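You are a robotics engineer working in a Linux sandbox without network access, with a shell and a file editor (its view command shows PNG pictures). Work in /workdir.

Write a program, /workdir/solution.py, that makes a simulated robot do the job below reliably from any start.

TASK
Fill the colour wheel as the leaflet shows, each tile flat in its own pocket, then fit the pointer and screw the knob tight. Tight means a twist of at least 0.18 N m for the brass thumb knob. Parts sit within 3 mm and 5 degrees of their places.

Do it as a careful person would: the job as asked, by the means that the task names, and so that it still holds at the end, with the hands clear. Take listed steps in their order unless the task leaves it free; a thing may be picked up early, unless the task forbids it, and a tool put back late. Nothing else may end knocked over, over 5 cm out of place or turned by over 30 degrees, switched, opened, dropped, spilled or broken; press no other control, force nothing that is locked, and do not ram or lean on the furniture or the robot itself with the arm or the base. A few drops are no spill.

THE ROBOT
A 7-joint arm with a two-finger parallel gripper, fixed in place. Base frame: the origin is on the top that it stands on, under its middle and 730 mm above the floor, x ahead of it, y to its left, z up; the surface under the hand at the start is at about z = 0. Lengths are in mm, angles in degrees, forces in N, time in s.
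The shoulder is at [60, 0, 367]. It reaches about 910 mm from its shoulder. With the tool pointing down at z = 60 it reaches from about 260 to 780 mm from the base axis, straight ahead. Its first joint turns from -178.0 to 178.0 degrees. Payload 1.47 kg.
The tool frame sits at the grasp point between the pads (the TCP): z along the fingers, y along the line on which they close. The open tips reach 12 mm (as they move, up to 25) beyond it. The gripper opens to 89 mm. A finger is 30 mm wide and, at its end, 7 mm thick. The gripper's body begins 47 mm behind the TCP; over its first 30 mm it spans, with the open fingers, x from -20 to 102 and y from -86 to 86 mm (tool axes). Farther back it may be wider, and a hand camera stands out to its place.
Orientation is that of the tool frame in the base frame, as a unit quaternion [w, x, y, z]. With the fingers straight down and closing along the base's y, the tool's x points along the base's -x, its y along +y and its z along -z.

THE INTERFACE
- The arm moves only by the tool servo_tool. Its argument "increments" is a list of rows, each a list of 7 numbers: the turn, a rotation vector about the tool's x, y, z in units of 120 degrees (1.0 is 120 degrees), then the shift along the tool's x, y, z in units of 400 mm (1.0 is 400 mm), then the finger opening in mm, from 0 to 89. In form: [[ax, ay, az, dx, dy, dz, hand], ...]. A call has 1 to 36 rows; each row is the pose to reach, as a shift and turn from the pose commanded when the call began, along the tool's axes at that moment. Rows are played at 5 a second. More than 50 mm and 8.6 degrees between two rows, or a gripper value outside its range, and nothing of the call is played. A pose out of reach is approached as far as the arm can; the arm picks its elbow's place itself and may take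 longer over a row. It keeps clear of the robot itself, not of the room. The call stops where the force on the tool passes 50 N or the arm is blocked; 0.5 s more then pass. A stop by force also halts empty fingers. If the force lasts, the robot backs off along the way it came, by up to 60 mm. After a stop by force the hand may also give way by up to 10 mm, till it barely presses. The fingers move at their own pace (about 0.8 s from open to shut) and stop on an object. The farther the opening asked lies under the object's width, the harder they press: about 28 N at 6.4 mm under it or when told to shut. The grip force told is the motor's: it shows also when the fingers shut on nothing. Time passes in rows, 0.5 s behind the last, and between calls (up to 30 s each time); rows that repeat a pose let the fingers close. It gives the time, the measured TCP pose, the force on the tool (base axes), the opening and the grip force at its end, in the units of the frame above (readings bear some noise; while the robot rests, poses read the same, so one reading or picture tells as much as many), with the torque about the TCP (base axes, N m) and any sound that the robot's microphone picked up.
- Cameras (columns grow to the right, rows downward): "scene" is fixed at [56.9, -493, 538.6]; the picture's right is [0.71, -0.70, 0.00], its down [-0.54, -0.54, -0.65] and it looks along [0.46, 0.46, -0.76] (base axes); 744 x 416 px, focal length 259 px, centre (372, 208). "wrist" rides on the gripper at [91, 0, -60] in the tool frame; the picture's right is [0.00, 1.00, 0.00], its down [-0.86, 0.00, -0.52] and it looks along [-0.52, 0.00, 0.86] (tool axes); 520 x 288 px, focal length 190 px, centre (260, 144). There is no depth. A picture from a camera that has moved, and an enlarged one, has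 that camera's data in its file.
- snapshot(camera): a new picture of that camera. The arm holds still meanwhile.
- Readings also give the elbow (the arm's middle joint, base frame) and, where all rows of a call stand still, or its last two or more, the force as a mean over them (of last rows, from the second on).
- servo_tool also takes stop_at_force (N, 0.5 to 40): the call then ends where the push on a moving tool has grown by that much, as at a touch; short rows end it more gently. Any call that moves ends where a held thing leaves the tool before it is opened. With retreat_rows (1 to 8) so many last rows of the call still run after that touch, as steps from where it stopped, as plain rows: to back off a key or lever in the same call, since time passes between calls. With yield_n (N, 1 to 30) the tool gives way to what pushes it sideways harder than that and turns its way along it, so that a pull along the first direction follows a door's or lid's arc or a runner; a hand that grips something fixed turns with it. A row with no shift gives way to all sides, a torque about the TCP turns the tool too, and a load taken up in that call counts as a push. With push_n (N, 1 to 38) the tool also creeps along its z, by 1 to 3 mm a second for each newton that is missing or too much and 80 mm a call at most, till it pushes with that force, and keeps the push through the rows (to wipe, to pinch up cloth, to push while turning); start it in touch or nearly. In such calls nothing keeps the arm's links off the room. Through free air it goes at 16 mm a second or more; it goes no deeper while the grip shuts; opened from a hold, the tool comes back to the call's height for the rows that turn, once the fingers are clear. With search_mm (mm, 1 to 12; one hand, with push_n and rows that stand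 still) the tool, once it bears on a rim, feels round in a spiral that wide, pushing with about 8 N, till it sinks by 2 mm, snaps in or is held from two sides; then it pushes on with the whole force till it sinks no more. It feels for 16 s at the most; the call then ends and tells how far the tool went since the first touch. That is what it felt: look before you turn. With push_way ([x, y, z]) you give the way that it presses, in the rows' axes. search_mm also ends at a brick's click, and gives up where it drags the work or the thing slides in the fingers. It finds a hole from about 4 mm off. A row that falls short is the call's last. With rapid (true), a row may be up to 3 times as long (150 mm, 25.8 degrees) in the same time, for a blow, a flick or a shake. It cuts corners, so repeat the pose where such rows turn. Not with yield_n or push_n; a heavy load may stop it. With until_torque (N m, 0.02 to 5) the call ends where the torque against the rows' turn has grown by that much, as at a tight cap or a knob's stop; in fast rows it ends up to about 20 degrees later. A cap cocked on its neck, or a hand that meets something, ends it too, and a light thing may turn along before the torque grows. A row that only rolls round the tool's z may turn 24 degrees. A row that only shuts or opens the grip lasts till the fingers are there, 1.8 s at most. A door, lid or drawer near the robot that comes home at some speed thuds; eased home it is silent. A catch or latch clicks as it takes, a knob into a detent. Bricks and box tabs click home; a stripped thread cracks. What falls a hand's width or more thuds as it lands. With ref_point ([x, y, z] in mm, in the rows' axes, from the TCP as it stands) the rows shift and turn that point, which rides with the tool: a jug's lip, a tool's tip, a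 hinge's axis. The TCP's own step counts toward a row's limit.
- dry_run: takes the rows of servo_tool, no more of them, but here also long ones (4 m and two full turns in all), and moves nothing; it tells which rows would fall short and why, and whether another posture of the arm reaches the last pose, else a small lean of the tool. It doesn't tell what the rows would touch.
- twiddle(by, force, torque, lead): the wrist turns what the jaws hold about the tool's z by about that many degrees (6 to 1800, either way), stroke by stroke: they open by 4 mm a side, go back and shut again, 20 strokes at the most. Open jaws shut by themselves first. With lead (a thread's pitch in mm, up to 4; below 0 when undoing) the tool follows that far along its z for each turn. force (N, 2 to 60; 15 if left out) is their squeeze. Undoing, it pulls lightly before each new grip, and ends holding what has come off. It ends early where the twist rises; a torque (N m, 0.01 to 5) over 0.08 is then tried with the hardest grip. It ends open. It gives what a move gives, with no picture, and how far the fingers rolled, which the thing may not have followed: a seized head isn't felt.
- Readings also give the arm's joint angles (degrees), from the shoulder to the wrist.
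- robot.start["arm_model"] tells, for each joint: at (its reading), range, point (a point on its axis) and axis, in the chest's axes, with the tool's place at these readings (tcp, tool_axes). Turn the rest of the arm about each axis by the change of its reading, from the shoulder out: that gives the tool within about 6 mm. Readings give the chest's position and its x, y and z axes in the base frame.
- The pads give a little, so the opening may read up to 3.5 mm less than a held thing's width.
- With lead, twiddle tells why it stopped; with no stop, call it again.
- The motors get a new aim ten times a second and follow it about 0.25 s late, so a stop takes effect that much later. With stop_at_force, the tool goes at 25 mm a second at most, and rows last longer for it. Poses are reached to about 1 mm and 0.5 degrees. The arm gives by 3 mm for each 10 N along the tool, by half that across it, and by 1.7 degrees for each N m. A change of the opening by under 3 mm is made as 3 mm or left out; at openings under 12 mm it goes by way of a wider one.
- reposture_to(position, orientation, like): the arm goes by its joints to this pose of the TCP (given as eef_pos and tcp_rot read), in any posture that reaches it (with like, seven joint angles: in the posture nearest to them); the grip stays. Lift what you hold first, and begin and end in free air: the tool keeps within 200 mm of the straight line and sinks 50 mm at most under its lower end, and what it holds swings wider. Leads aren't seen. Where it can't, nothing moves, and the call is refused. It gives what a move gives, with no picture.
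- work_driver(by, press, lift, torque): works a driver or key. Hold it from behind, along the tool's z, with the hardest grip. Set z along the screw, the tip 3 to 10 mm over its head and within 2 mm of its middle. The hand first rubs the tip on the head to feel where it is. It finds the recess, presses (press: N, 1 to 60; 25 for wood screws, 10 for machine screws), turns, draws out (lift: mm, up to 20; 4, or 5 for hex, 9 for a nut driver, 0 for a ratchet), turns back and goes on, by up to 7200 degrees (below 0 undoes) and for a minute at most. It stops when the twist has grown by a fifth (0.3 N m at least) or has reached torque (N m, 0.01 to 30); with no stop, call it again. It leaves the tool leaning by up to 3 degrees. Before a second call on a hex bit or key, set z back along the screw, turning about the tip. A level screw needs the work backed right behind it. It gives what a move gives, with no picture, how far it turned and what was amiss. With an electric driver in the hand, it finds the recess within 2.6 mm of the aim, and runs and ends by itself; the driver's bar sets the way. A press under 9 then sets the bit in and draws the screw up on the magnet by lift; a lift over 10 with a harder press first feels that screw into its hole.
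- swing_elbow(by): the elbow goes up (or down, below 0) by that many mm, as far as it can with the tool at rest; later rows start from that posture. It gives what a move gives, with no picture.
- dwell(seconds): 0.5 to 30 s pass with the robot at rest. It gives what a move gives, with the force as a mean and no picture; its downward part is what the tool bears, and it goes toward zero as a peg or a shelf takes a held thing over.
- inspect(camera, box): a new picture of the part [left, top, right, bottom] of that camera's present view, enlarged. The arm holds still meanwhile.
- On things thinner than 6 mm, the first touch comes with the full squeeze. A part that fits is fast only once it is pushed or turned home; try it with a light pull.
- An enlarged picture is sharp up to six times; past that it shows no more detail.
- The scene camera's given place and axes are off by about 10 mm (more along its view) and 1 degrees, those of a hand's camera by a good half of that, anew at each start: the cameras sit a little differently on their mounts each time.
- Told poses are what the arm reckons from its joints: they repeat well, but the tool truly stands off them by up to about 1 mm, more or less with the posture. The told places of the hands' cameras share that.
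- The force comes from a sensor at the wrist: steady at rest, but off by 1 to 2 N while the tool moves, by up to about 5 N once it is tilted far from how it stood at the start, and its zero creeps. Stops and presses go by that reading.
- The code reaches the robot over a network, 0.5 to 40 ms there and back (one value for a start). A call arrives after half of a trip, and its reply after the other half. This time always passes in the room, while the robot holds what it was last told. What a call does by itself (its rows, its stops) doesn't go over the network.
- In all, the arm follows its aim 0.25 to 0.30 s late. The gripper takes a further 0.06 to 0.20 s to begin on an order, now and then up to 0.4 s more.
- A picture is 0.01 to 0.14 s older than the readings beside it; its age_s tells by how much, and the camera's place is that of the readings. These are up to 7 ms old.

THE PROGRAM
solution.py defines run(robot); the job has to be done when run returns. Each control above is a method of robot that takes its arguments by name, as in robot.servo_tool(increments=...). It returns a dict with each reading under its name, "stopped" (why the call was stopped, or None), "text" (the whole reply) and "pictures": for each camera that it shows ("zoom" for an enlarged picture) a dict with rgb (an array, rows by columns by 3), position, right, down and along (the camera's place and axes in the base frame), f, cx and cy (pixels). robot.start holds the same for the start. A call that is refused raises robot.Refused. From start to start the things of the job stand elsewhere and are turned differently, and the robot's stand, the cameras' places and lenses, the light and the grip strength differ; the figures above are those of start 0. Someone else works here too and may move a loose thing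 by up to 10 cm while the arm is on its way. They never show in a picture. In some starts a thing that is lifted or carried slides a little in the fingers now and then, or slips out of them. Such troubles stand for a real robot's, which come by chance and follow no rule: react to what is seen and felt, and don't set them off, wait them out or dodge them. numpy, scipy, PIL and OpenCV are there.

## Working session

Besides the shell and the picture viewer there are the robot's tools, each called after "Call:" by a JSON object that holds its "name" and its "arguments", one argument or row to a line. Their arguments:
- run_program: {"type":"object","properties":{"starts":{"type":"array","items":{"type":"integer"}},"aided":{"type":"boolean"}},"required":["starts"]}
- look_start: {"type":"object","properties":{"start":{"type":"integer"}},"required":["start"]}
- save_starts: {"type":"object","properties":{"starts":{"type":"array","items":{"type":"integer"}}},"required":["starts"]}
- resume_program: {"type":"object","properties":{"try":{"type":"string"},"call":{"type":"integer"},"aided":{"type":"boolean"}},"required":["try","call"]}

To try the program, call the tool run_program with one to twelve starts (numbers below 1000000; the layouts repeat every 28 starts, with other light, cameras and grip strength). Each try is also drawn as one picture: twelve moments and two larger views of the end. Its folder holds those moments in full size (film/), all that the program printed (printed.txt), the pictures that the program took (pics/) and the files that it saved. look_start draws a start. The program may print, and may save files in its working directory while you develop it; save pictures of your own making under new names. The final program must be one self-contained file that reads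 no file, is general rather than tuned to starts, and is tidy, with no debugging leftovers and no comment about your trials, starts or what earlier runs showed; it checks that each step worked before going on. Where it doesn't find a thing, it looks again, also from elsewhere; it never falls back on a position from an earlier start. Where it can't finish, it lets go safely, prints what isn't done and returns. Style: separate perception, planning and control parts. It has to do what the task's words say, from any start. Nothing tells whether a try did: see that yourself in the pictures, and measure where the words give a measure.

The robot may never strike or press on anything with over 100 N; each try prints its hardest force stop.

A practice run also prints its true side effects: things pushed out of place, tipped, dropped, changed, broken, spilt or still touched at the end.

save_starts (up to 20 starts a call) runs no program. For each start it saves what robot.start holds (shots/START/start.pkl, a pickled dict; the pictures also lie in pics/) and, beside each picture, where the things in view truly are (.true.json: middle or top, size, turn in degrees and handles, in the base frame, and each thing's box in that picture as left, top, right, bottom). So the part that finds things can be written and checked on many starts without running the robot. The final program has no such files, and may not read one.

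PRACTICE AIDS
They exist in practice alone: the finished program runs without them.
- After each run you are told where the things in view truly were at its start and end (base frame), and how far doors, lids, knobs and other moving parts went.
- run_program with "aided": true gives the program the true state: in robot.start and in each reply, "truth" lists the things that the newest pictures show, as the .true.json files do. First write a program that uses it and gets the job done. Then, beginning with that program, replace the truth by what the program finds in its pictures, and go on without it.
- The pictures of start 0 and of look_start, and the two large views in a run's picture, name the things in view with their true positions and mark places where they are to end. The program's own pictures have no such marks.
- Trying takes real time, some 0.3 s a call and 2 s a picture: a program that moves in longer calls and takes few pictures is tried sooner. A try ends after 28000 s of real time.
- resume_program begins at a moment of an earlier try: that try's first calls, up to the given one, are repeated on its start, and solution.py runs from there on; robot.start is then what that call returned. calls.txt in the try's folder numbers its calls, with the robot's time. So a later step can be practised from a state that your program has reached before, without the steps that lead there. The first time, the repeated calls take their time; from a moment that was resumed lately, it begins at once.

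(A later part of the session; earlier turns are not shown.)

```bash
cd /workdir/dev; ls; wc -l src/*; cat src/60_job.py
```

```text
a.png
b.png
build.py
cols.pkl
e1.py
e2.py
e3.py
e3b.py
e4.py
e50.py
e51.py
e52.py
e53.py
e54.py
e55.py
e56.py
e57.py
ed.py
ef.py
fake.py
g1.py
g2.py
g3.py
g4.py
g5.py
g6.py
g7.py
g8.py
kin0.py
knobs.pkl
leaf.png
logs.py
logshim.py
m0.png
m12.png
m18.png
m24.png
m6.png
mont.py
mos.py
mt.py
rect.py
sol.py
sol_old.py
src
survey_job.py
t1.py
t10.py
t11.py
t12.py
t13.py
t14.py
t15.py
t16.py
t17.py
t18.py
t19.py
t2.py
t20.py
t21.py
t22.py
t23.py
t24.py
t25.py
t26.py
t3.py
t30.py
t31.py
t32.py
t33.py
t34.py
t35.py
t36.py
t4.py
t40.py
t41.py
t42.py
t43.py
t44.py
t45.py
t46.py
t47.py
t48.py
t49.py
t5.py
t50.py
t51.py
t6.py
t7.py
t8.py
t9.py
trace.py
x1.pkl
x2.pkl
x3.pkl
x_ins.py
x_knob.py
x_knob2.py
x_post.py
x_tap.py
x_top.py
x_tq.py
xlib.py
   21 src/00_head.py
  111 src/10_geometry.py
  150 src/20_kit.py
  176 src/30_perception.py
  151 src/32_wheel.py
  220 src/34_parts.py
  122 src/36_close.py
  392 src/40_planning.py
   57 src/45_site.py
  129 src/50_control.py
  507 src/60_job.py
 2036 total
# ======================================================================================
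# The job
# ======================================================================================

ATTEMPTS = 8
# Places to look at, in the mat's frame: along its middle, along its near side, and beyond.
SURVEY = [(-420, 0), (-140, 0), (140, 0), (420, 0)]
WIDER_SURVEY = [(250, -200), (0, -190), (-250, -200), (-500, -150), (-380, 170), (380, 170), (500, -150)]
WIND_UP = 80.0             # how far the wrist is turned back before it screws the knob down
TIGHT = 0.2                # the twist, in N m, that the knob has to stand
NIPPED_UP = 0.28           # the twist that it is given if the pads hold


def close_view(name):
    """From how far a part is viewed closely, and how many mm the picture's height spans."""
    return (260.0, 270.0) if name == "pointer" else (180.0, 140.0)


class Job:
    def __init__(self, robot):
        self.arm = Arm(robot.start)
        self.hand, self.planner = Hand(robot, self.arm), Planner(self.arm)
        self.site = self.load = self.left_at = None
        self.tried_grips, self.tried_sights = [], []
        self.tight = False

    # ---- Getting about and looking

    def spheres(self, opening=None):
        spheres = hand_spheres(opening or max(self.hand.opening, 14.0))
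        if self.load is None:
            return spheres
        corners = apply(self.load.held, np.vstack(convex_pieces(self.load.name)))
        return np.vstack([spheres, np.c_[corners, np.ones(len(corners))]])

    def untwist(self):
        """Takes the tool, unturned, to the open space above the table, and there the arm into its plain posture."""
        hand = self.hand
        polar = self.arm.to_polar(hand.aim[None])
        polar[0] = np.clip(polar[0, 0], -80, 70), 390, 300, np.clip(-hand.joints[6], -90, 90), 0, 0
        goal = self.arm.from_polar(polar)[0]
        hand.play(steps_between(hand.aim, shift(z=max(CRUISE_HEIGHT + 70 - hand.aim[2, 3], 0)) @ hand.aim))
        hand.play(steps_between(hand.aim, pose(hand.aim[:3, :3], goal[:3, 3])))
        if hand.tool[2, 3] > CRUISE_HEIGHT + 40:
            hand.straighten(goal)

    def travel(self, goal, opening=None, without=None):
        """Follows a clear route, and undoes any twist that the arm takes on where there is room for that."""
        hand, spheres = self.hand, self.spheres(opening)
        solids = self.site.solids(without or (self.load and self.load.name))
        if hand.stalled or hand.twist > 45 or abs(hand.joints[6]) > 165:
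            self.untwist()
        hand.follow(self.planner.route(hand.aim, goal, spheres, solids), opening)
        if 25 < hand.twist < 60 and (apply(goal, spheres[:, :3])[:, 2] - spheres[:, 3]).min() > 75:
            hand.straighten(goal)

    def look_at(self, target, distance, height=None, slant=0.0, others=(), twist=None):
        """Takes the hand camera to where it shows the target, and a picture this many mm high."""
        opening = None if self.load else (WIDEST_OPENING if height is None else 60.0)
        twist = self.arm.to_polar(self.hand.aim[None])[0, 3] if twist is None else twist
        goal = self.planner.viewpoint(self.hand.mount, target, distance, slant, others, twist,
                                      self.spheres(opening), self.site.solids())
        self.travel(goal, opening)
        return self.hand.look(None if height is None else target, height)

    def on_mat(self, x, y):
        return apply(self.site.mat, (x, y, 0))

    # ---- The survey

    def take_bearings(self):
        """Finds the wheel and the mat from afar, and raises the arm into its working posture."""
        scene = self.hand.look_from_scene()
        polar = self.arm.to_polar(self.hand.tool[None])
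        polar[0, 1:3] = 360, 340
        self.hand.move(pose(self.hand.tool[:3, :3], self.arm.from_polar(polar)[0, :3, 3]), WIDEST_OPENING)
        polar[0, 3] = np.copysign(90, polar[0, 3])
        self.hand.straighten(self.arm.from_polar(polar)[0])
        for look in (lambda: scene, self.hand.look_from_scene, self.hand.look):
            view = look()
            wheel = find_wheel(view)
            if wheel is not None:
                self.site = Site(laid_flat(wheel, MAT_TOP), find_mat([view], wheel))
                return
        raise Setback("the wheel is not in sight")

    def calibrate(self):
        """Views the wheel from several poses to learn how the hand camera sits; returns the views."""
        site, views, guesses = self.site, [], []
        self.hand.mount_error = np.eye(4)
        side = np.copysign(1, self.arm.to_polar(self.hand.aim[None])[0, 3])
        for offset, distance, twist in ((0, 300, 90), (50, 200, 45), (0, 260, 0), (-50, 200, -45), (0, 300, -90)):
            target = apply(site.wheel, (0, 0, WALL_TOP)) + offset * site.mat[:3, 0]
            view = self.look_at(target, distance, twist=side * twist)
            wheel = find_wheel(view)
            if wheel is not None:
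                views, guesses, site.wheel = views + [view], guesses + [wheel], laid_flat(wheel, MAT_TOP)
        if len(views) < 4:
            raise Setback("the wheel showed in too few views")
        mount_error, wheel, shares = calibrate_mount(views, guesses)
        if min(shares) < 0.7:
            raise Setback("the views of the wheel disagree")
        self.hand.mount_error, site.wheel = mount_error, wheel
        for view in views:
            view.camera = view.camera @ mount_error
        return views

    def survey(self):
        if self.site is None:
            self.take_bearings()
        site, views = self.site, self.calibrate()
        site.mat = find_mat(views, site.wheel)
        site.leaflet, site.palette = find_leaflet(views, site.mat), Palette(views, site.mat)
        for view in views[::2]:
            site.note(view)
        for x, y in SURVEY:
            site.note(self.look_at(self.on_mat(x, y), 380))
        for x, y in WIDER_SURVEY:
            loose = site.loose()
            if len(loose) == len(PARTS) and max(sighting.doubt for sighting in loose.values()) < 3.5:
                break
            self.glance(self.on_mat(x, y))

    def glance(self, target, slant=0.0):
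        """Notes what lies round the target, if the camera can be brought there."""
        try:
            self.site.note(self.look_at(target, 300, slant=slant))
        except Setback as setback:
            print(f"could not look round: {setback}")

    # ---- Finding things again

    def relocate_wheel(self):
        site = self.site
        last = apply(site.wheel, (0, 0, WALL_TOP))
        for target, slant in ((last, 0), (last, 25), (self.on_mat(-120, 0), 0), (self.on_mat(120, 0), 0)):
            view = self.clear_of_parts(self.look_at(target, 330, slant=slant))
            wheel = find_wheel(view, site.fitted)
            if wheel is not None:
                site.wheel, _ = refine_wheel(view, laid_flat(wheel, MAT_TOP), site.fitted, (6, 4, 2))
                return
        raise Setback("the wheel is not in sight")

    def clear_of_parts(self, view):
        """The view without the held part and the fitted pointer, which hide walls of the wheel."""
        if self.load:
            view = view.without(convex_pieces(self.load.name), view.tool @ self.load.held)
        if "pointer" in self.site.fitted:
            view = view.without(convex_pieces("pointer"), self.site.wheel @ seat_of("pointer"))
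        return view

    def track_wheel(self, view, reaches):
        """The wheel's pose as this close view has it, or None if it is not where it was."""
        wheel, share = refine_wheel(self.clear_of_parts(view), self.site.wheel, self.site.fitted,
                                    reaches, (5, 5, 1, 0.2, 0.2, 3))
        if share < 0.55:
            return None
        self.site.wheel = laid_flat(wheel, MAT_TOP)
        return wheel

    def find(self, name):
        """A close sighting of a loose part: where it was last seen or let go, near there, or anywhere."""
        site, known = self.site, self.site.loose().get(name)
        places = [self.left_at] + ([known.blob.place] if known else [])
        for place in places + [self.on_mat(*spot) for spot in SURVEY + WIDER_SURVEY]:
            if place is not None:
                self.glance(place)
            known = site.loose().get(name)
            if known is not None:
                view = self.look_at(known.blob.place, *close_view(name))
                site.forget(known.blob.place)
                site.note(view)
                seen = site.loose().get(name)
                if seen is not None and seen.blob.view is view:
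                    self.left_at = None
                    return seen
        raise Setback(f"the {name} is not in sight")

    def pointer_on_stud(self):
        """The pose of the pointer if it was let go on the stud and is there, however turned; else None."""
        if self.left_at is None or norm(self.left_at[:2] - self.site.wheel[:2, 3]) > 30:
            return None
        self.relocate_wheel()
        seat = self.site.wheel @ seat_of("pointer")
        view = self.look_at(seat[:3, 3], *close_view("pointer"))
        guess = max((seat @ turn(z=spin) for spin in range(0, 180, 3)), key=lambda at: blade_contrast(view, at))
        part, share = refine_seated("pointer", view, self.site.palette, guess)
        return laid_flat(part, seat[2, 3]) if share > least_agreement("pointer") else None

    def measure(self, name):
        """The pose of a loose part, from views on as many sides as it takes to be sure of it."""
        if name == "pointer" and (part := self.pointer_on_stud()) is not None:
            return part
        blobs = [self.find(name).blob]
        place, part, share = blobs[0].place, None, 0.0
        above = blobs[0].view.eye - place
        for sides, slant in enumerate((45, 45, 45) if name == "knob" else (35, 35, 25), 1):
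            view = self.look_at(place, *close_view(name), slant, [above] + self.tried_sights[-3:])
            self.tried_sights.append(view.eye - place)
            blob = best_blob_near(name, view, self.site.palette, self.site.wheel, place, name in self.site.dropped)
            blobs += [blob] if blob else []
            if len(blobs) > 1 and (sides == 3 or (blob and name != "knob")):
                part, share = measure_part(name, blobs, self.site.palette)
                if share > 0.85:
                    break
        if share < least_agreement(name):
            raise Setback(f"the outline of the {name} is unclear")
        return laid_flat(part, part[2, 3]) if tilt_of(part) < (3 if name in TILE_COLOURS else 7) else part

    # ---- Picking up and setting down

    def pick(self, name):
        site, hand, handle = self.site, self.hand, handle_of(name)
        part = self.measure(name)
        spins = {"pointer": (0, 180), "knob": range(0, 360, 45) if tilt_of(part) < 1 else ()}.get(name, (0,))
        seats = [site.wheel @ seat_of(name) @ turn(z=spin) for spin in spins]
        grip, seat = self.planner.choose_grip(name, part, seats, site.solids(name), self.tried_grips)
        self.tried_grips.append(part @ grip.pose)
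        self.travel(part @ grip.pose @ shift(z=-BACK_OFF), grip.opening, without=name)
        view = hand.look(apply(part, (0, 0, handle.height / 2)), 160 if name == "pointer" else 110)
        edge_on = is_toppled(name, part)
        spread = (0.1, 0.1, 1, 0.1, 0.1, 0.1) if edge_on else (3, 3, 0.3, 0.3, 0.3, 4)
        part, share = refine_lying(name, [view], site.palette, part, spread)
        if share < least_agreement(name) / (2 if edge_on else 1):
            raise Setback(f"the {name} is no longer where it was")
        if hand.feel(part @ grip.pose) and apart(hand.tool, part @ grip.pose)[0] > 2.5:
            raise Setback(f"the fingers met something on their way to the {name}")
        hand.set_opening(0.0)
        tips = shift(z=finger_tip(grip.width))
        missed_by = apply(inv(hand.tool) @ part @ grip.pose, tips[:3, 3]) - tips[:3, 3]
        held = shift(*missed_by * (1, 0, 1)) @ tips @ turn(*grip.swing) @ inv(grip.pose @ tips)
        self.load = Load(name, grip, held, None if seat is None else inv(site.wheel) @ seat)
        if not self.still_holds():
            raise Setback(f"the fingers shut to {hand.opening} mm on the {name}")
        site.forget(apply(part, (0, 0, handle.height / 2)))
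        if name == "pointer" and not site.pointer_rests:
            site.pointer_rests = [block(laid_flat(part, MAT_TOP), (-70, 70), (-15, 15), (0, 8))]

    def still_holds(self):
        width = self.load.grip.width
        return 0.9 * width - 3 < self.hand.opening < width + 4.5

    def check_load(self, view):
        """Measures how the load sits in the fingers, which may have changed on the way.

        The knob mirrors the fingers, so its outline cannot follow a large slide; then it is taken anew.
        """
        load, palette = self.load, self.site.palette
        held, share = refine_held(load.name, view, palette, load.held)
        if share < 0.8 and load.name != "knob":
            slid, slid_share = refine_held(load.name, view, palette, load.held, looseness=4)
            if slid_share > share + 0.05:
                held, share = slid, slid_share
        if share > 0.5:
            load.held = held
        elif load.name != "knob" or (share < 0.25 and len(self.tried_grips) < 4):
            load.seat = None
            raise Setback(f"it is unclear how the {load.name} sits in the fingers")

    def let_go(self):
        """Opens the fingers a little and draws the hand back along them."""
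        if self.load is not None:
            self.site.dropped.append(self.load.name)
            self.left_at = np.r_[(self.hand.tool @ self.load.held)[:2, 3], MAT_TOP]
        self.load = None
        self.hand.set_opening(min(max(self.hand.opening, 14.0) + FINGER_GAP, WIDEST_OPENING))
        self.hand.settle()
        self.hand.withdraw(22)
        self.hand.move(self.hand.aim @ shift(z=-30), max(self.hand.opening, 60.0))

    def set_down(self):
        """Stands the load on a free patch of the mat."""
        site, hand, load = self.site, self.hand, self.load
        rest = self.planner.choose_rest(load, hand.tool[:3, 3], site.mat, site.solids(load.name))
        self.travel(shift(z=BACK_OFF) @ rest @ inv(load.held))
        if not hand.feel(shift(z=5) @ rest @ inv(load.held)):
            hand.feel(shift(z=-8) @ rest @ inv(load.held), speed=5.0, force=3.0)
        if (hand.tool @ load.held)[2, 3] > rest[2, 3] + 15:
            self.glance(rest[:3, 3])
            raise Setback(f"the {load.name} met something on its way down")
        self.let_go()

    # ---- Fitting

    def tool_at_seat(self, wheel, height):
        """The tool pose that holds the load this high over its seat."""
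        return wheel @ shift(z=height) @ self.load.seat @ inv(self.load.held)

    def height_over_seat(self, wheel):
        return (inv(wheel @ self.load.seat) @ self.hand.tool @ self.load.held)[2, 3]

    def sight_seat(self, span, reaches):
        """Measures the load and the wheel in one picture; returns the wheel's pose, or None."""
        view = self.hand.look(apply(self.hand.tool @ self.load.held, (0, 0, -span / 20)), span)
        self.check_load(view)
        return self.track_wheel(view, reaches)

    def bring_over_seat(self):
        """Carries the load to just above the pocket or the stud, wherever the wheel stands by then."""
        hand, load = self.hand, self.load
        low = handle_of(load.name).entry + 6
        high = max(CRUISE_HEIGHT + 2 - MAT_TOP - load.seat[2, 3], low + 8)
        for _ in range(3):
            self.travel(self.tool_at_seat(self.site.wheel, high))
            wheel = self.sight_seat(190, (8, 5, 3, 1.5))
            if wheel is not None:
                hand.move(self.tool_at_seat(wheel, high))
                if hand.feel(self.tool_at_seat(wheel, low), speed=25.0):
                    raise Setback(f"the {load.name} met something above its seat")
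                return
            self.relocate_wheel()
        raise Setback("the wheel does not stay in place")

    def touch_down(self):
        """Lines the load up by sight and lowers it to a light touch; returns the wheel's pose."""
        hand, name = self.hand, self.load.name
        entry = handle_of(name).entry
        wheel = self.sight_seat(170 if name == "pointer" else 110, (7, 4, 2, 1.2))
        if wheel is None:
            raise Setback("the wheel has moved")
        hand.move(self.tool_at_seat(wheel, entry + 4))
        hand.feel(self.tool_at_seat(wheel, -1.5), speed=4.0, force=3.0)
        return wheel

    def lift_off(self, wheel, touched_at):
        """Raises a load that stayed on the edge; an early touch shows that it slid down in the fingers."""
        load, entry = self.load, handle_of(self.load.name).entry
        if touched_at > entry + 0.5:
            sight = (load.held - self.hand.mount)[:3, 3]
            load.held = shift(*sight * (entry - touched_at) / (self.hand.tool[2, :3] @ sight)) @ load.held
        self.hand.move(shift(z=max(entry + 5 - self.height_over_seat(wheel), 4)) @ self.hand.aim)

    def insert(self):
        """Works a tile into its pocket, or the pointer or the knob on to the stud.

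        A part that sinks only a little under a push has slid in the fingers. A tile that will not
        go in is left on the wall, where it either drops in or is taken anew.
        """
        name = self.load.name
        inside = 8.5 if name == "knob" else 2.5
        self.bring_over_seat()
        for tries_left in (2, 1, 0):
            wheel = self.touch_down()
            touched_at = height = self.height_over_seat(wheel)
            for radius in (0.0, 0.8, 1.6, 2.4):
                if height > inside and (sank := self.hand.press(radius)) > 1.8:
                    height -= sank
            if height <= inside or (height < 9 and not tries_left):
                return
            self.lift_off(wheel, touched_at)
        self.load.seat = None
        raise Setback(f"the {name} does not go in")

    def start_thread(self):
        """Gives the knob its first turns, until a light pull shows that the thread holds it."""
        hand = self.hand
        for _ in range(3):
            hand.twiddle(180, TIGHT)
            hand.set_opening(0.0)
            at_rest = hand.aim
            if not self.still_holds():
                raise Setback("the knob came off the stud")
            if hand.feel(shift(z=4) @ at_rest, speed=3.0):
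                return
            hand.feel(shift(z=-1.5) @ at_rest, speed=3.0, force=3.0)
        self.load.seat = None
        raise Setback("the knob does not take the thread")

    def reach_for_knob(self):
        """Puts the open fingers round the knob on the stud, wherever the wheel stands by then."""
        hand, upright = self.hand, next(handle_grips("knob"))

        def grip():
            knob = self.site.wheel @ seat_of("knob") @ shift(z=2.5)
            spin = bearing(knob[:2, 3] - self.arm.shoulder[:2]) + WIND_UP
            return shift(*knob[:3, 3]) @ turn(z=spin) @ upright.pose

        for _ in range(3):
            self.travel(grip() @ shift(z=-BACK_OFF), upright.opening)
            if self.track_wheel(hand.look(self.site.wheel[:3, 3], 230), (8, 5, 3, 1.5)) is not None:
                hand.move(grip() @ shift(z=-25))
                if hand.feel(grip()):
                    raise Setback("the fingers met something on their way to the knob")
                return
            self.relocate_wheel()
        raise Setback("the wheel does not stay in place")

    def tighten(self):
        """Screws the knob down, lining the hand up anew every few turns, then nips it up and tries it."""
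        hand = self.hand
        for _ in range(5):
            self.reach_for_knob()
            if hand.twiddle(900, TIGHT):
                hand.twiddle(90, NIPPED_UP)
                self.tight = hand.twiddle(30, TIGHT)
            self.let_go()
            if self.tight:
                return
        raise Setback("the knob does not get tight")

    def sits_right(self, name, view):
        """Whether a view shows the part in its place, given that the wheel is where it was."""
        site = self.site
        site.fitted.append(name)
        wheel = self.track_wheel(view, (4, 2, 1.2))
        site.fitted.pop()
        if wheel is None:
            return False
        for upper in {"pointer", "knob"} & set(site.fitted):
            if PARTS.index(upper) > PARTS.index(name):
                view = view.without(convex_pieces(upper), wheel @ seat_of(upper))
        part, share = refine_seated(name, view, site.palette, wheel @ seat_of(name))
        distance, angle = apart(wheel @ seat_of(name), part)
        return share > least_agreement(name) and distance < 2.2 and (name == "knob" or angle < 3.5)

    def seat_middle(self, name):
        return apply(self.site.wheel @ seat_of(name), (0, 0, 8))

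    def looks_seated(self, name):
        """Whether the part looks right from where the hand is."""
        return self.sits_right(name, self.hand.look(self.seat_middle(name), close_view(name)[1]))

    def proves_seated(self, name):
        """Whether the part looks right from close by and from the side."""
        self.relocate_wheel()
        return self.sits_right(name, self.look_at(self.seat_middle(name), *close_view(name), slant=40))

    def review(self):
        """Looks at all that was fitted once more, and counts what no longer sits right as not done."""
        self.relocate_wheel()
        doubtful = [name for name in tuple(self.site.fitted) if not self.looks_seated(name)]
        for name in doubtful:
            if not self.proves_seated(name):
                self.site.fitted.remove(name)

    def fit(self, name):
        for _ in range(4):
            if self.load is None:
                self.pick(name)
            if self.load.seat is not None:
                break
            self.set_down()
        else:
            raise Setback(f"no grip on the {name} serves to fit it")
        self.insert()
        if name == "knob":
            self.start_thread()
        self.let_go()
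        if not (name == "knob" or self.looks_seated(name) or self.proves_seated(name)):
            raise Setback(f"the {name} does not sit right")
        self.site.fitted.append(name)
        self.tried_grips, self.tried_sights, self.left_at = [], [], None

    # ---- The whole

    def recover(self):
        """Gets the hand free after a setback."""
        hand = self.hand
        if self.load is not None and not self.still_holds():
            self.let_go()
        elif hand.tool[2, 3] < CRUISE_HEIGHT + 20:
            hand.settle()
            if self.load is None:
                hand.withdraw(25)
            else:
                hand.play([shift(z=15) @ hand.aim])

    def persist(self, step, *arguments):
        for attempt in range(ATTEMPTS):
            try:
                if attempt:
                    self.recover()
                return step(*arguments)
            except Setback as setback:
                print(f"setback: {setback}")
        raise Setback("too many setbacks")

    def complete(self):
        self.persist(self.survey)
        for _ in range(2):
            for name in TILE_COLOURS:
                if name not in self.site.fitted:
                    self.persist(self.fit, name)
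            self.persist(self.review)
            if len(self.site.fitted) == len(TILE_COLOURS):
                break
        self.persist(self.fit, "pointer")
        self.persist(self.fit, "knob")
        self.persist(self.tighten)
        self.persist(self.review)

    def stand_clear(self):
        if self.load is not None:
            self.set_down()
        if self.site is not None:
            self.look_at(self.site.wheel[:3, 3], 330)


def run(robot):
    job = Job(robot)
    for step in (job.complete, lambda: job.persist(job.stand_clear)):
        try:
            step()
        except Setback as setback:
            print(f"giving up: {setback}")
    undone = (job.site.unfitted() if job.site else list(PARTS)) + ([] if job.tight else ["tightening"])
    print(f"not done: {', '.join(undone)}" if undone else "done: the wheel is full, the pointer on, the knob tight")
```

```bash
cd /workdir/dev; cat src/00_head.py src/10_geometry.py src/20_kit.py src/45_site.py src/50_control.py; cat build.py trace.py logshim.py
```

```text
"""Fill the colour wheel as its leaflet shows, fit the pointer and screw the knob tight.

The file has six parts: geometry helpers, the shapes of the kit and of the hand, perception,
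planning, control, and the job that ties them together. Lengths are in mm, angles in degrees,
forces in N. A pose is a 4 x 4 matrix, given in the base frame unless its name says otherwise.
"""

import copy
import itertools
from dataclasses import dataclass, replace

import cv2
import numpy as np
from scipy.optimize import linear_sum_assignment
from scipy.spatial.transform import Rotation


class Setback(Exception):
    """A step did not work out; the job looks again and repeats it."""


# ======================================================================================
# Geometry
# ======================================================================================

UP = np.array([0.0, 0.0, 1.0])
inv = np.linalg.inv
norm = np.linalg.norm


def pose(rotation=np.eye(3), position=(0, 0, 0)):
    matrix = np.eye(4)
    matrix[:3, :3], matrix[:3, 3] = rotation, position
    return matrix


def shift(x=0.0, y=0.0, z=0.0):
    return pose(position=(x, y, z))


def turn(x=0.0, y=0.0, z=0.0):
    """The rotation by the rotation vector (x, y, z)."""
    return pose(cv2.Rodrigues(np.radians([x, y, z]))[0])


def nudge(step):
    """The pose made of a shift, step[:3], and a rotation vector, step[3:]."""
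    return shift(*step[:3]) @ turn(*step[3:6])


def difference(start, end):
    """The step for which start @ nudge(step) is end."""
    relative = inv(start) @ end
    return np.r_[relative[:3, 3], Rotation.from_matrix(relative[:3, :3]).as_rotvec(degrees=True)]


def apart(first, second):
    """The distance and the angle between two poses."""
    step = difference(first, second)
    return norm(step[:3]), norm(step[3:])


def apply(matrix, points):
    return np.asarray(points) @ matrix[:3, :3].T + matrix[:3, 3]


def unit(vectors):
    return vectors / np.maximum(norm(vectors, axis=-1, keepdims=True), 1e-9)


def wrap(angle):
    return (angle + 180.0) % 360.0 - 180.0


def bearing(vector):
    return np.degrees(np.arctan2(vector[1], vector[0]))


def angle_between(first, second):
    return np.degrees(np.arccos(np.clip(np.sum(unit(first) * unit(second), axis=-1), -1, 1)))


def tilt_of(matrix):
    return angle_between(matrix[:3, 2], UP)


def laid_flat(matrix, height):
    """The level pose at this height that has the same place and heading."""
    return shift(*matrix[:2, 3], height) @ turn(z=bearing(matrix[:, 0]))


def ring(radius, z=0.0, count=24, first=0.0, last=None):
    """Points on a circle round the z axis, or on its arc from the bearing first to last."""
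    end = first + 360.0 if last is None else last
    angles = np.radians(np.linspace(first, end, count, endpoint=last is not None))
    return np.c_[radius * np.cos(angles), radius * np.sin(angles), np.full(count, float(z))]


def box_corners(xs, ys, zs):
    return np.array(list(itertools.product(xs, ys, zs)), float)


def sample_edges(starts, ends, spacing):
    """Evenly spaced points on straight edges, and the direction of the edge at each."""
    lengths = norm(ends - starts, axis=1)
    reached = np.cumsum(lengths)
    places = np.arange(spacing / 2, reached[-1], spacing)
    index = np.searchsorted(reached, places)
    directions = unit(ends - starts)[index]
    return ends[index] - directions * (reached[index] - places)[:, None], directions


def sample_outline(corners, spacing):
    return sample_edges(corners, np.roll(corners, -1, axis=0), spacing)


def solve(residuals, start, spread, tolerance, rounds=6):
    """Robust Gauss-Newton fit of parameters that are expected within spread of zero."""
    values, spread = np.array(start, float), np.asarray(spread, float)
    for _ in range(rounds):
        errors = residuals(values)
        slopes = np.array([(residuals(values + 0.01 * axis) - errors) / 0.01
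                           for axis in np.eye(len(values))])
        weights = 1 / (tolerance ** 2 + errors ** 2) / max(1.0, len(errors) / 40)
        step = np.linalg.solve((slopes * weights) @ slopes.T + np.diag(spread ** -2),
                               -(slopes * weights) @ errors - values / spread ** 2)
        values += step
        if np.abs(step).max() < 0.01:
            break
    return values


# ======================================================================================
# Shapes of the kit and of the hand
# ======================================================================================

MAT_TOP = 12.0
MAT_SIZE = (880.0, 350.0)
LEAFLET_SIZE, LEAFLET_LEAN, LEAFLET_FOOT = (420.0, 297.0), 60.0, 7.0

# The wheel's frame lies under its middle, with x towards the yellow dot.
WHEEL_RADIUS, RIM_INSIDE = 135.0, 127.0
POCKET_FLOOR, WALL_TOP, HALF_WALL = 22.0, 28.0, 1.2
RING_APOTHEM, HUB_APOTHEM, DOT_CIRCLE = 76.6, 19.6, 101.0
PILLAR_RADIUS, PILLAR_TOP, STUD_RADIUS, STUD_TOP = 8.0, 53.0, 3.0, 77.0

# A tile's frame lies under its peg, with x pointing away from the wheel's middle.
TILE_PLAY, TILE_THICKNESS, PEG_RADIUS, PEG_TOP = 1.0, 8.0, 7.0, 25.0
HUE_PEG_CIRCLE, TINT_PEG_CIRCLE = 95.5, 45.0

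# The frames of the pointer and the knob lie under their bores.
HUB_RADIUS, HUB_HEIGHT, BLADE_LENGTH, BLADE_THICKNESS = 12.0, 12.0, 100.0, 4.0
KNOB_RADIUS, KNOB_HEIGHT, STEM_RADIUS, STEM_HEIGHT = 13.8, 19.0, 7.3, 5.0
THREAD_PITCH = 1.1

WIDEST_OPENING = 89.0

# The hues run clockwise from the yellow dot; each tint lies inside its hue.
HUES = ("yellow", "yellow orange", "orange", "red orange", "red", "red violet",
        "violet", "blue violet", "blue", "blue green", "green", "yellow green")
# The tiles in the leaflet's order, with their colours in light that shows the mat as grey 120.
TILE_COLOURS = {
    "blue": (66, 94, 165), "red": (161, 51, 51), "yellow": (214, 195, 42),
    "green": (45, 94, 53), "violet": (103, 52, 126), "orange": (210, 113, 49),
    "red violet": (138, 43, 89), "red orange": (182, 73, 50), "yellow orange": (172, 121, 30),
    "yellow green": (95, 127, 34), "blue green": (35, 104, 107), "blue violet": (69, 65, 110),
    "blue tint": (125, 148, 180), "red tint": (162, 109, 117), "yellow tint": (189, 176, 120),
    "green tint": (115, 158, 122), "violet tint": (152, 125, 172), "orange tint": (183, 144, 105),
}
PARTS = (*TILE_COLOURS, "pointer", "knob")


def is_tint(name):
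    return name.endswith(" tint")


def pocket_turn(name):
    return turn(z=-30.0 * HUES.index(name.removesuffix(" tint")))


def pocket_outline(name, inset=0.0):
    """The corners of a pocket that lies on the wheel's x axis, anticlockwise, drawn in by inset."""
    gap = HALF_WALL + inset

    def on_wall(x, wall_bearing):
        angle = np.radians(wall_bearing)
        return x, x * np.tan(angle) - gap / np.cos(angle), 0.0

    if is_tint(name):
        outer = RING_APOTHEM - gap
        half = np.array([(outer, outer * np.tan(np.radians(15)), 0.0),
                         apply(turn(z=30), (outer, -gap, 0.0)), on_wall(HUB_APOTHEM + inset, 30)])
    else:
        outer = RIM_INSIDE - inset
        span = 15 - np.degrees(np.arcsin(gap / outer))
        half = np.vstack([ring(outer, 0, 3, span / 5, span), on_wall(RING_APOTHEM + gap, 15)])
    return np.vstack([half[::-1] * (1, -1, 1), half])


def peg_circle(name):
    return TINT_PEG_CIRCLE if is_tint(name) else HUE_PEG_CIRCLE


def plate_outline(name, inset=0.0):
    """The corners of a tile's plate in its own frame."""
    return pocket_outline(name, TILE_PLAY + inset) - (peg_circle(name), 0, 0)


def is_toppled(name, placed):
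    return name in TILE_COLOURS and tilt_of(placed) > 70


def seat_of(name):
    """Where a part belongs, in the wheel's frame."""
    if name == "pointer":
        return shift(z=PILLAR_TOP) @ turn(z=90)
    if name == "knob":
        return shift(z=PILLAR_TOP + HUB_HEIGHT)
    return pocket_turn(name) @ shift(peg_circle(name), 0, POCKET_FLOOR)


@dataclass
class Handle:
    """Where the pads pinch a part, and how far above its seat it meets its pocket or the stud."""
    height: float
    width: float
    finger_room: float
    entry: float


def handle_of(name):
    if name == "pointer":
        return Handle(7.5, 2 * HUB_RADIUS, 6.0, STUD_TOP - PILLAR_TOP)
    if name == "knob":
        return Handle(12.0, 2 * KNOB_RADIUS, 8.0, STUD_TOP - PILLAR_TOP - HUB_HEIGHT)
    return Handle(21.0, 2 * PEG_RADIUS, 10.0, WALL_TOP - POCKET_FLOOR)


def prism(outline, bottom, top):
    return np.vstack([outline + (0, 0, bottom), outline + (0, 0, top)])


def convex_pieces(name):
    """The corners of the convex pieces that make up a part, in its own frame."""
    if name == "pointer":
        half = np.array([(HUB_RADIUS, 6.5, 0), (90, 1.0, 0), (BLADE_LENGTH - 2, 0.3, 0)])
        blade = np.vstack([half * (x, y, 1) for x in (-1, 1) for y in (-1, 1)])
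        return [prism(blade, 0, BLADE_THICKNESS), prism(ring(HUB_RADIUS), 0.3, HUB_HEIGHT - 0.3)]
    if name == "knob":
        head = [prism(ring(KNOB_RADIUS), STEM_HEIGHT + 1.5, KNOB_HEIGHT - 1.2),
                prism(ring(KNOB_RADIUS - 1.4), STEM_HEIGHT, KNOB_HEIGHT)]
        return [np.vstack(head), prism(ring(STEM_RADIUS), 0, STEM_HEIGHT)]
    return [prism(plate_outline(name), 0.3, TILE_THICKNESS - 0.3),
            prism(ring(PEG_RADIUS - 0.3, count=16), TILE_THICKNESS, PEG_TOP - 0.5)]


def finger_tip(opening):
    """How far the finger tips reach beyond the TCP; they swing on 55 mm links."""
    return 25.0 - 0.88 * (55.0 - np.sqrt(55.0 ** 2 - (opening / 2 - 7.0) ** 2))


def finger_boxes(opening):
    """Boxes in the tool frame that enclose what the hand camera sees of the fingers."""
    inner, tip = opening / 2, finger_tip(opening)
    parts = (((-16, 16), (inner - 1.0, inner + 8.5), (tip - 16, tip + 1.5)),
             ((-16, 16), (inner - 1.0, inner + 14.5), (tip - 50, tip - 12)),
             ((-20, 20), (inner + 2.0, inner + 24.0), (tip - 60, tip - 33)),
             ((-20, 20), (inner + 2.0, inner + 45.0), (tip - 70, tip - 50)))
    return [box_corners(*part) * (1, side, 1) for part in parts for side in (-1, 1)]


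def hand_spheres(opening):
    """Spheres (x, y, z, radius) in the tool frame that stand for the hand and its camera."""
    inner, tip = opening / 2, finger_tip(opening)
    half = [(x, inner + 3.5, tip - 3.5, 3.5) for x in (-12, 0, 12)]
    half += [(x, inner + 7, tip - back, 8) for x in (-8, 8) for back in (20, 33)]
    half += [(0, inner + 14, tip - 45, 19), (0, inner + 28, tip - 68, 20),
             (0, 25, -75, 32), (0, 22, -115, 40), (90, 12, -62, 18)]
    middle = [(55, 0, -66, 22), (-35, 0, -108, 30), (0, 0, -160, 50)]
    return np.vstack([half, np.array(half) * (1, -1, 1, 1), middle])


class Site:
    """What is known of the things on the table, and the solids that they put in the way."""

    def __init__(self, wheel, mat):
        self.wheel, self.mat = wheel, mat
        self.leaflet = self.palette = None
        self.fitted, self.dropped, self.sightings, self.pointer_rests = [], [], [], []

    def unfitted(self):
        return [name for name in PARTS if name not in self.fitted]

    def loose(self):
        return assign_parts(self.unfitted(), self.sightings)

    def solids(self, without=None):
        solids = [TABLE, *ROBOT_STAND, *wheel_solids(self.wheel), *mat_solids(self.mat),
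                  leaflet_solid(self.leaflet, self.mat), *self.pointer_rests]
        for name in self.fitted:
            solids += part_solids(name, self.wheel @ seat_of(name))
        for name, sighting in self.loose().items():
            if name != without:
                placed = shift(*sighting.blob.place[:2], MAT_TOP) @ turn(z=bearing(sighting.pose[:, 0]))
                solids += part_solids(name, placed, doubt=6.0)
        return solids

    def is_open_to(self, view, place):
        """Whether a loose part could lie at this place and be seen there from above."""
        x, y, _ = apply(inv(self.mat), place)
        sight = view.eye - place
        line = place + sight * np.linspace(0, 0.8, 40)[:, None]
        return (abs(x) < MAT_SIZE[0] / 2 + 200 and abs(y + 50) < MAT_SIZE[1] / 2 + 200
                and norm(place[:2]) > 125 and place[0] > min(0, 100 - abs(place[1]) * 0.8)
                and angle_between(sight, UP) < 58 and sight_room(place, unit(sight)[None])[0] > 0
                and leaflet_solid(self.leaflet, self.mat).distance(line).min() > -5)

    def accepts(self, name, blob):
        """Whether a patch can be this loose part, and is not a tile that is already in the wheel."""
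        taken = [*self.fitted, "yellow"] if name == "knob" else self.fitted
        seats = [apply(self.wheel @ seat_of(other), (5, 0, TILE_THICKNESS)) for other in taken
                 if other in TILE_COLOURS and name != "pointer" and colour_misfit(other, blob.colour) < 6]
        middle = blob.view.project(blob.place)
        return self.is_open_to(blob.view, blob.place) and all(
            norm(blob.view.back_project(middle, seat[2]) - seat) > 20 for seat in seats)

    def note(self, view):
        """Replaces what was known of the patch of table that a view shows well by what it shows now."""
        def shown(place):
            around = view.project(place + ring(45.0, count=8))
            return view.shows(around[None]).all() and self.is_open_to(view, place)

        self.sightings = [sighting for sighting in self.sightings if not shown(sighting.blob.place)]
        self.sightings += sight_parts(self.unfitted(), view, self.palette, self.wheel, self.accepts, self.dropped)

    def forget(self, place):
        self.sightings = [sighting for sighting in self.sightings if norm((sighting.blob.place - place)[:2]) > 30]


# ======================================================================================
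# Control
# ======================================================================================

GIVE = 0.3                 # how far the arm gives for each newton along the tool


class Hand:
    """Moves the tool, works the fingers and takes pictures."""

    def __init__(self, robot, arm):
        self.robot, self.arm = robot, arm
        self.read(robot.start)
        self.aim, self.asked_opening, self.stalled = self.tool, self.opening, None
        self.lens = robot.start["pictures"]["wrist"]
        self.told_mount = inv(self.tool) @ camera_pose(self.lens)
        self.mount_error = np.eye(4)

    @property
    def mount(self):
        return self.told_mount @ self.mount_error

    @property
    def twist(self):
        """How far the upper arm and the wrist are turned away from the plain posture."""
        plain = self.arm.inverse(self.tool[None])[0][0]
        return max(abs(self.joints - plain) * (0, 0, 1, 0, 0.6, 0.6, 0.5))

    def read(self, reply):
        rotation = Rotation.from_quat(np.roll(reply["tcp_rot"], -1))
        self.tool = pose(rotation.as_matrix(), reply["eef_pos"])
        self.opening, self.joints = reply["opening"], np.array(reply["joint angles"])
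        self.force, self.torque = np.array(reply["wrist_force"]), np.array(reply["wrist_torque"])
        return reply

    def rows(self, poses):
        steps = [difference(self.aim, target) for target in poses]
        return [[*(step[3:] / 120).tolist(), *(step[:3] / 400).tolist(), float(self.asked_opening)]
                for step in steps]

    def play(self, poses, **options):
        """Plays the poses as rows, in as many calls as needed; returns why it stopped, if it did."""
        while poses:
            near = itertools.takewhile(lambda target: apart(self.aim, target)[1] < 160, poses[:36])
            count = len(list(near))
            reply = self.read(self.robot.servo_tool(increments=self.rows(poses[:count]), **options))
            self.aim, poses = poses[count - 1], poses[count:]
            distance, angle = apart(self.aim, self.tool)
            if reply["stopped"] or distance > 4 or angle > 2.5:
                self.aim = self.tool
                return reply["stopped"] or "fell short"
        self.aim = self.aim @ nudge(0.25 * difference(self.aim, self.tool))
        return None

    def follow(self, poses, opening=None):
        """Moves through free air and comes to rest."""
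        self.asked_opening = self.asked_opening if opening is None else opening
        self.stalled = self.play(poses + poses[-1:])
        if self.stalled:
            raise Setback(f"a move ended early: {self.stalled}")

    def move(self, goal, opening=None):
        self.follow(steps_between(self.aim, goal), opening)

    def feel(self, goal, speed=20.0, force=4.0):
        """Moves towards the goal at so many mm a second; returns whether something was touched."""
        return self.play(steps_between(self.aim, goal, longest=speed / 5), stop_at_force=force) is not None

    def set_opening(self, opening):
        self.asked_opening = opening
        self.play([self.aim] * 3)

    def settle(self, rise=0.3):
        """Draws back by this much along the fingers and takes the pose reached as the new aim."""
        self.read(self.robot.servo_tool(increments=self.rows([self.aim @ shift(z=-rise)] * 3)))
        self.aim = self.tool

    def withdraw(self, distance, opening=None):
        """Draws back along the fingers as far as the arm can."""
        self.asked_opening = self.asked_opening if opening is None else opening
        self.play(steps_between(self.aim, self.aim @ shift(z=-distance)))

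    def press(self, radius, force=6.0):
        """Pushes a load down, feeling round on a circle of this radius; returns how far it sank."""
        height = self.tool[2, 3]
        circle = [self.aim @ shift(*point) for point in ring(radius, count=int(8 * radius) + 2, last=360)]
        self.read(self.robot.servo_tool(increments=self.rows([self.aim, *circle, self.aim]), push_n=force))
        self.settle(GIVE * force)
        return height - self.tool[2, 3]

    def twiddle(self, angle, torque):
        """Turns a knob stroke by stroke until it resists with this torque; returns whether it does."""
        reply = self.read(self.robot.twiddle(by=angle, force=20, torque=torque, lead=THREAD_PITCH))
        self.asked_opening = self.opening
        self.settle()
        return "rose to the torque" in reply["text"]

    def straighten(self, goal=None):
        """Brings the arm into its plain elbow-up posture, with the tool at goal or where it is."""
        goal = self.tool if goal is None else goal
        joints = self.arm.inverse(goal[None])[0][0]
        try:
            reply = self.read(self.robot.reposture_to(
                position=goal[:3, 3].tolist(), like=joints.tolist(),
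                orientation=np.roll(Rotation.from_matrix(goal[:3, :3]).as_quat(), 1).tolist()))
        except self.robot.Refused:
            return
        self.aim = self.tool if reply["stopped"] else goal

    def look(self, target=None, height=None):
        """A view from the hand camera, enlarged to show this many mm about the target if given."""
        if target is None:
            picture = self.robot.snapshot(camera="wrist")["pictures"]["wrist"]
        else:
            lens = self.lens
            size = np.array(lens["rgb"].shape[1::-1])
            local = apply(inv(self.tool @ self.mount), target)
            middle = lens["f"] * local[:2] / local[2] + (lens["cx"], lens["cy"])
            half = size / 2 * np.clip(lens["f"] * height / local[2] / size[1], 1 / 6, 1)
            middle = np.clip(middle, half, size - half)
            box = np.round(np.r_[middle - half, middle + half]).astype(int).tolist()
            picture = self.robot.inspect(camera="wrist", box=box)["pictures"]["zoom"]
        return View(picture, self.tool @ self.mount, self.tool, self.opening)

    def look_from_scene(self):
        picture = self.robot.snapshot(camera="scene")["pictures"]["scene"]
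        return View(picture, camera_pose(picture))


import glob,sys
# build.py [extra files...]  -> solution.py ; dev/sol.py always holds the plain program
src=''.join(open(f).read() for f in sorted(glob.glob('/workdir/dev/src/*.py'))).rstrip()+'\n'
open('/workdir/dev/sol.py','w').write(src)
if len(sys.argv)>1:
    extra=[] if sys.argv[1]=='final' else sys.argv[1:]
    open('/workdir/solution.py','w').write(src+''.join('\n\n'+open('/workdir/dev/'+f).read() for f in extra))
print(src.count('\n'),'lines')
_T=[]
def _tr(*a):
    t=[r.get('time_s') for n,k,r in PROXY.log if 'time_s' in r][-1]
    _T.append(f'{len(PROXY.log)-1} t{t:.0f} '+' '.join(np.array2string(x,precision=2,suppress_small=True) if isinstance(x,np.ndarray) else f'{x:.2f}' if isinstance(x,float) else str(x) for x in a))
    open('trace.txt','a').write(_T[-1]+'\n')
_print=print
def print(*a):
    _print(len(PROXY.log)-1,*a); _tr('PRINT',*a)
def _wrap(name,show,cls=None):
    f=getattr(cls,name) if cls else globals()[name]
    def g(*a,**k):
        r=f(*a,**k)
        try: show(r,*a,**k)
        except Exception as e: _tr('trace error',name,repr(e))
        return r
    if cls: setattr(cls,name,g)
    else: globals()[name]=g
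def _note(kind,**k): NOTES.append(dict(kind=kind,call=len(PROXY.log)-1,**k))
_wrap('calibrate_mount',lambda r,*a:(_tr('mount',difference(np.eye(4),r[0]),np.array(r[2])),_note('mount',mount_error=r[0],wheel=r[1])))
_wrap('measure_part',lambda r,n,b,p:(_tr('measure',n,len(b),r[0][:3,3],'yaw',float(bearing(r[0][:,0])),'tilt',float(tilt_of(r[0])),float(r[1])),_note('measure',name=n,pose=r[0],share=r[1])))
_wrap('refine_lying',lambda r,n,v,p,g,*a:a and (_tr(' pre',difference(g,r[0]),float(r[1])),_note('pre',name=n,pose=r[0],guess=g,share=r[1])))
_wrap('refine_held',lambda r,n,v,p,g,looseness=1:(_tr(' held',looseness,difference(g,r[0]),float(r[1])),_note('held',name=n,pose=v.tool@r[0],held=r[0],guess=g,share=r[1])))
_wrap('refine_seated',lambda r,n,v,p,g:(_tr(' seated',n,difference(g,r[0]),float(r[1])),_note('seated',name=n,pose=r[0],guess=g,share=r[1])))
_wrap('refine_wheel',lambda r,v,g,f,re,*a:re[0]!=14 and (_tr(' wheel',difference(g,r[0]),float(r[1])),_note('wheel',pose=r[0],guess=g,share=r[1],fitted=list(f))))
_wrap('choose_grip',lambda r,s,n,p,*a:_tr(' grip',n,'w',float(r[0].width),'swing',r[0].swing[0],'pitch',float(180-tilt_of(r[0].pose)),s.arm.to_polar((p@r[0].pose)[None])[0].round(),'STAGE' if r[1] is None else s.arm.to_polar((r[1]@r[0].pose)[None])[0].round()),Planner)
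_wrap('let_go',lambda r,s:_tr(' let go'),Job)
_wrap('touch_down',lambda r,s:_tr(' touch',s.load.name,difference(r@s.load.seat,s.hand.tool@s.load.held),s.hand.opening),Job)
_wrap('survey',lambda r,s:(_tr('survey',{n:round(float(x.doubt),1) for n,x in s.site.loose().items()}),_note('site',mat=s.site.mat,leaflet=s.site.leaflet,gains=s.site.palette.gains)),Job)
def _ck(job,name):
    import pickle,io
    class P(pickle.Pickler):
        def persistent_id(s,o):
            if o is PROXY: return 'robot'
            if isinstance(o,np.ndarray) and o.ndim==3 and o.size>100000 and o.dtype==np.float32: return 'rgb'
            if isinstance(o,type) and o.__name__ in globals() and globals()[o.__name__] is o and o.__module__==Job.__module__: return 'cls '+o.__name__
        def reducer_override(s,o):
            if not isinstance(o,type) and type(o).__module__==Job.__module__ and hasattr(o,'__dict__') and not callable(o): return (object.__new__,(type(o),),o.__dict__)
            return NotImplemented
    import gzip
    with gzip.open(f'ck_{len(PROXY.log)-1}_{name.replace(" ","_")}.pkl','wb',1) as f: P(f).dump(job)
def _unck(path,robot):
    import pickle,gzip
    class U(pickle.Unpickler):
        def persistent_load(s,p): return robot if p=='robot' else None if p=='rgb' else globals()[p[4:]]
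    return U(gzip.open(path,'rb')).load()
def _pre(name,cls,label):
    f=getattr(cls,name)
    def g(s,*a,**k):
        try: _ck(s,label(s,*a))
        except Exception as e: _tr('ck error',repr(e))
        return f(s,*a,**k)
    setattr(cls,name,g)
_pre('fit',Job,lambda s,n:n)
_pre('start_thread',Job,lambda s:'thread')
_pre('tighten',Job,lambda s:'tighten')
_wrap('press',lambda r,s,*a,**k:_tr(' press',a[0],float(r)),Hand)
_wrap('twiddle',lambda r,s,*a:_tr(' twiddle',r,s.tool[:3,3],float(180-tilt_of(s.tool)),PROXY.log[-2][2]['stopped'],[l for l in PROXY.log[-2][2]['text'].split('\n') if ':' not in l or 'roll' in l or 'sound' in l]),Hand)
_wrap('untwist',lambda r,s,*a:_tr(' untwist',s.hand.joints),Job)
_wrap('review',lambda r,s,*a:_tr('review unfitted',s.site.unfitted()),Job)
_wrap('fit',lambda r,s,n:_tr('FITTED',n),Job)
_wrap('choose_rest',lambda r,s,l,*a:_tr(' rest',r[:3,3],'tilt',float(tilt_of(r)),s.arm.to_polar((r@inv(l.held))[None])[0].round()),Planner)
_wrap('pick',lambda r,s,n:_tr(' picked',s.hand.opening,s.hand.force),Job)
import pickle as _pk, time as _tm, traceback as _tb
class _Abort(BaseException): pass
LIMIT_S,LIMIT_CALLS=globals().get('LIMIT_S',2600),1300
class _Proxy:
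    def __init__(s, r):
        s.r=r; s.Refused=r.Refused; s.start=r.start; s.log=[]; s.keep('start',{},r.start); s.t0=_tm.time(); s.s0=r.start['time_s']
    def keep(s,name,kw,rep):
        rep=dict(rep)
        if 'pictures' in rep and rep['pictures']:
            rep['pictures']={k:{**p,'rgb':cv2.imencode('.png',p['rgb'])[1]} for k,p in rep['pictures'].items()}
        s.log.append((name,kw,rep))
    def __getattr__(s,name):
        def call(**kw):
            if _tm.time()-s.t0>LIMIT_S*2 or len(s.log)>LIMIT_CALLS: raise _Abort()
            try: rep=getattr(s.r,name)(**kw)
            except s.r.Refused as e:
                s.log.append((name,kw,{'refused':str(e)})); print('REFUSED',name,str(e)[:200]); raise
            s.keep(name,kw,rep)
            if rep.get('time_s',0)-s.s0>LIMIT_S: raise _Abort()
            return rep
        return call
_run=run
NOTES=[]
def run(robot):
    global PROXY
    PROXY=p=_Proxy(robot); t=_tm.time()
    try: _run(p)
    except _Abort: print('ABORT by watchdog')
    except Exception: print(_tb.format_exc())
    finally:
        _pk.dump(p.log,open('log.pkl','wb')); _pk.dump(NOTES,open('notes.pkl','wb'))
        print('calls',len(p.log),'real',round(_tm.time()-t),'cpu',round(_tm.process_time()))
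```

```bash
cd /workdir/dev; python build.py trace.py logshim.py; wc -l ../solution.py; ls ../runs | tail -5; df -h /workdir | tail -1
```

```text
2036 lines
2134 ../solution.py
025_start7
026_start13
026_start16
026_start17
026_start4
/dev/vda        252G  4.2G   77G   6% /
```

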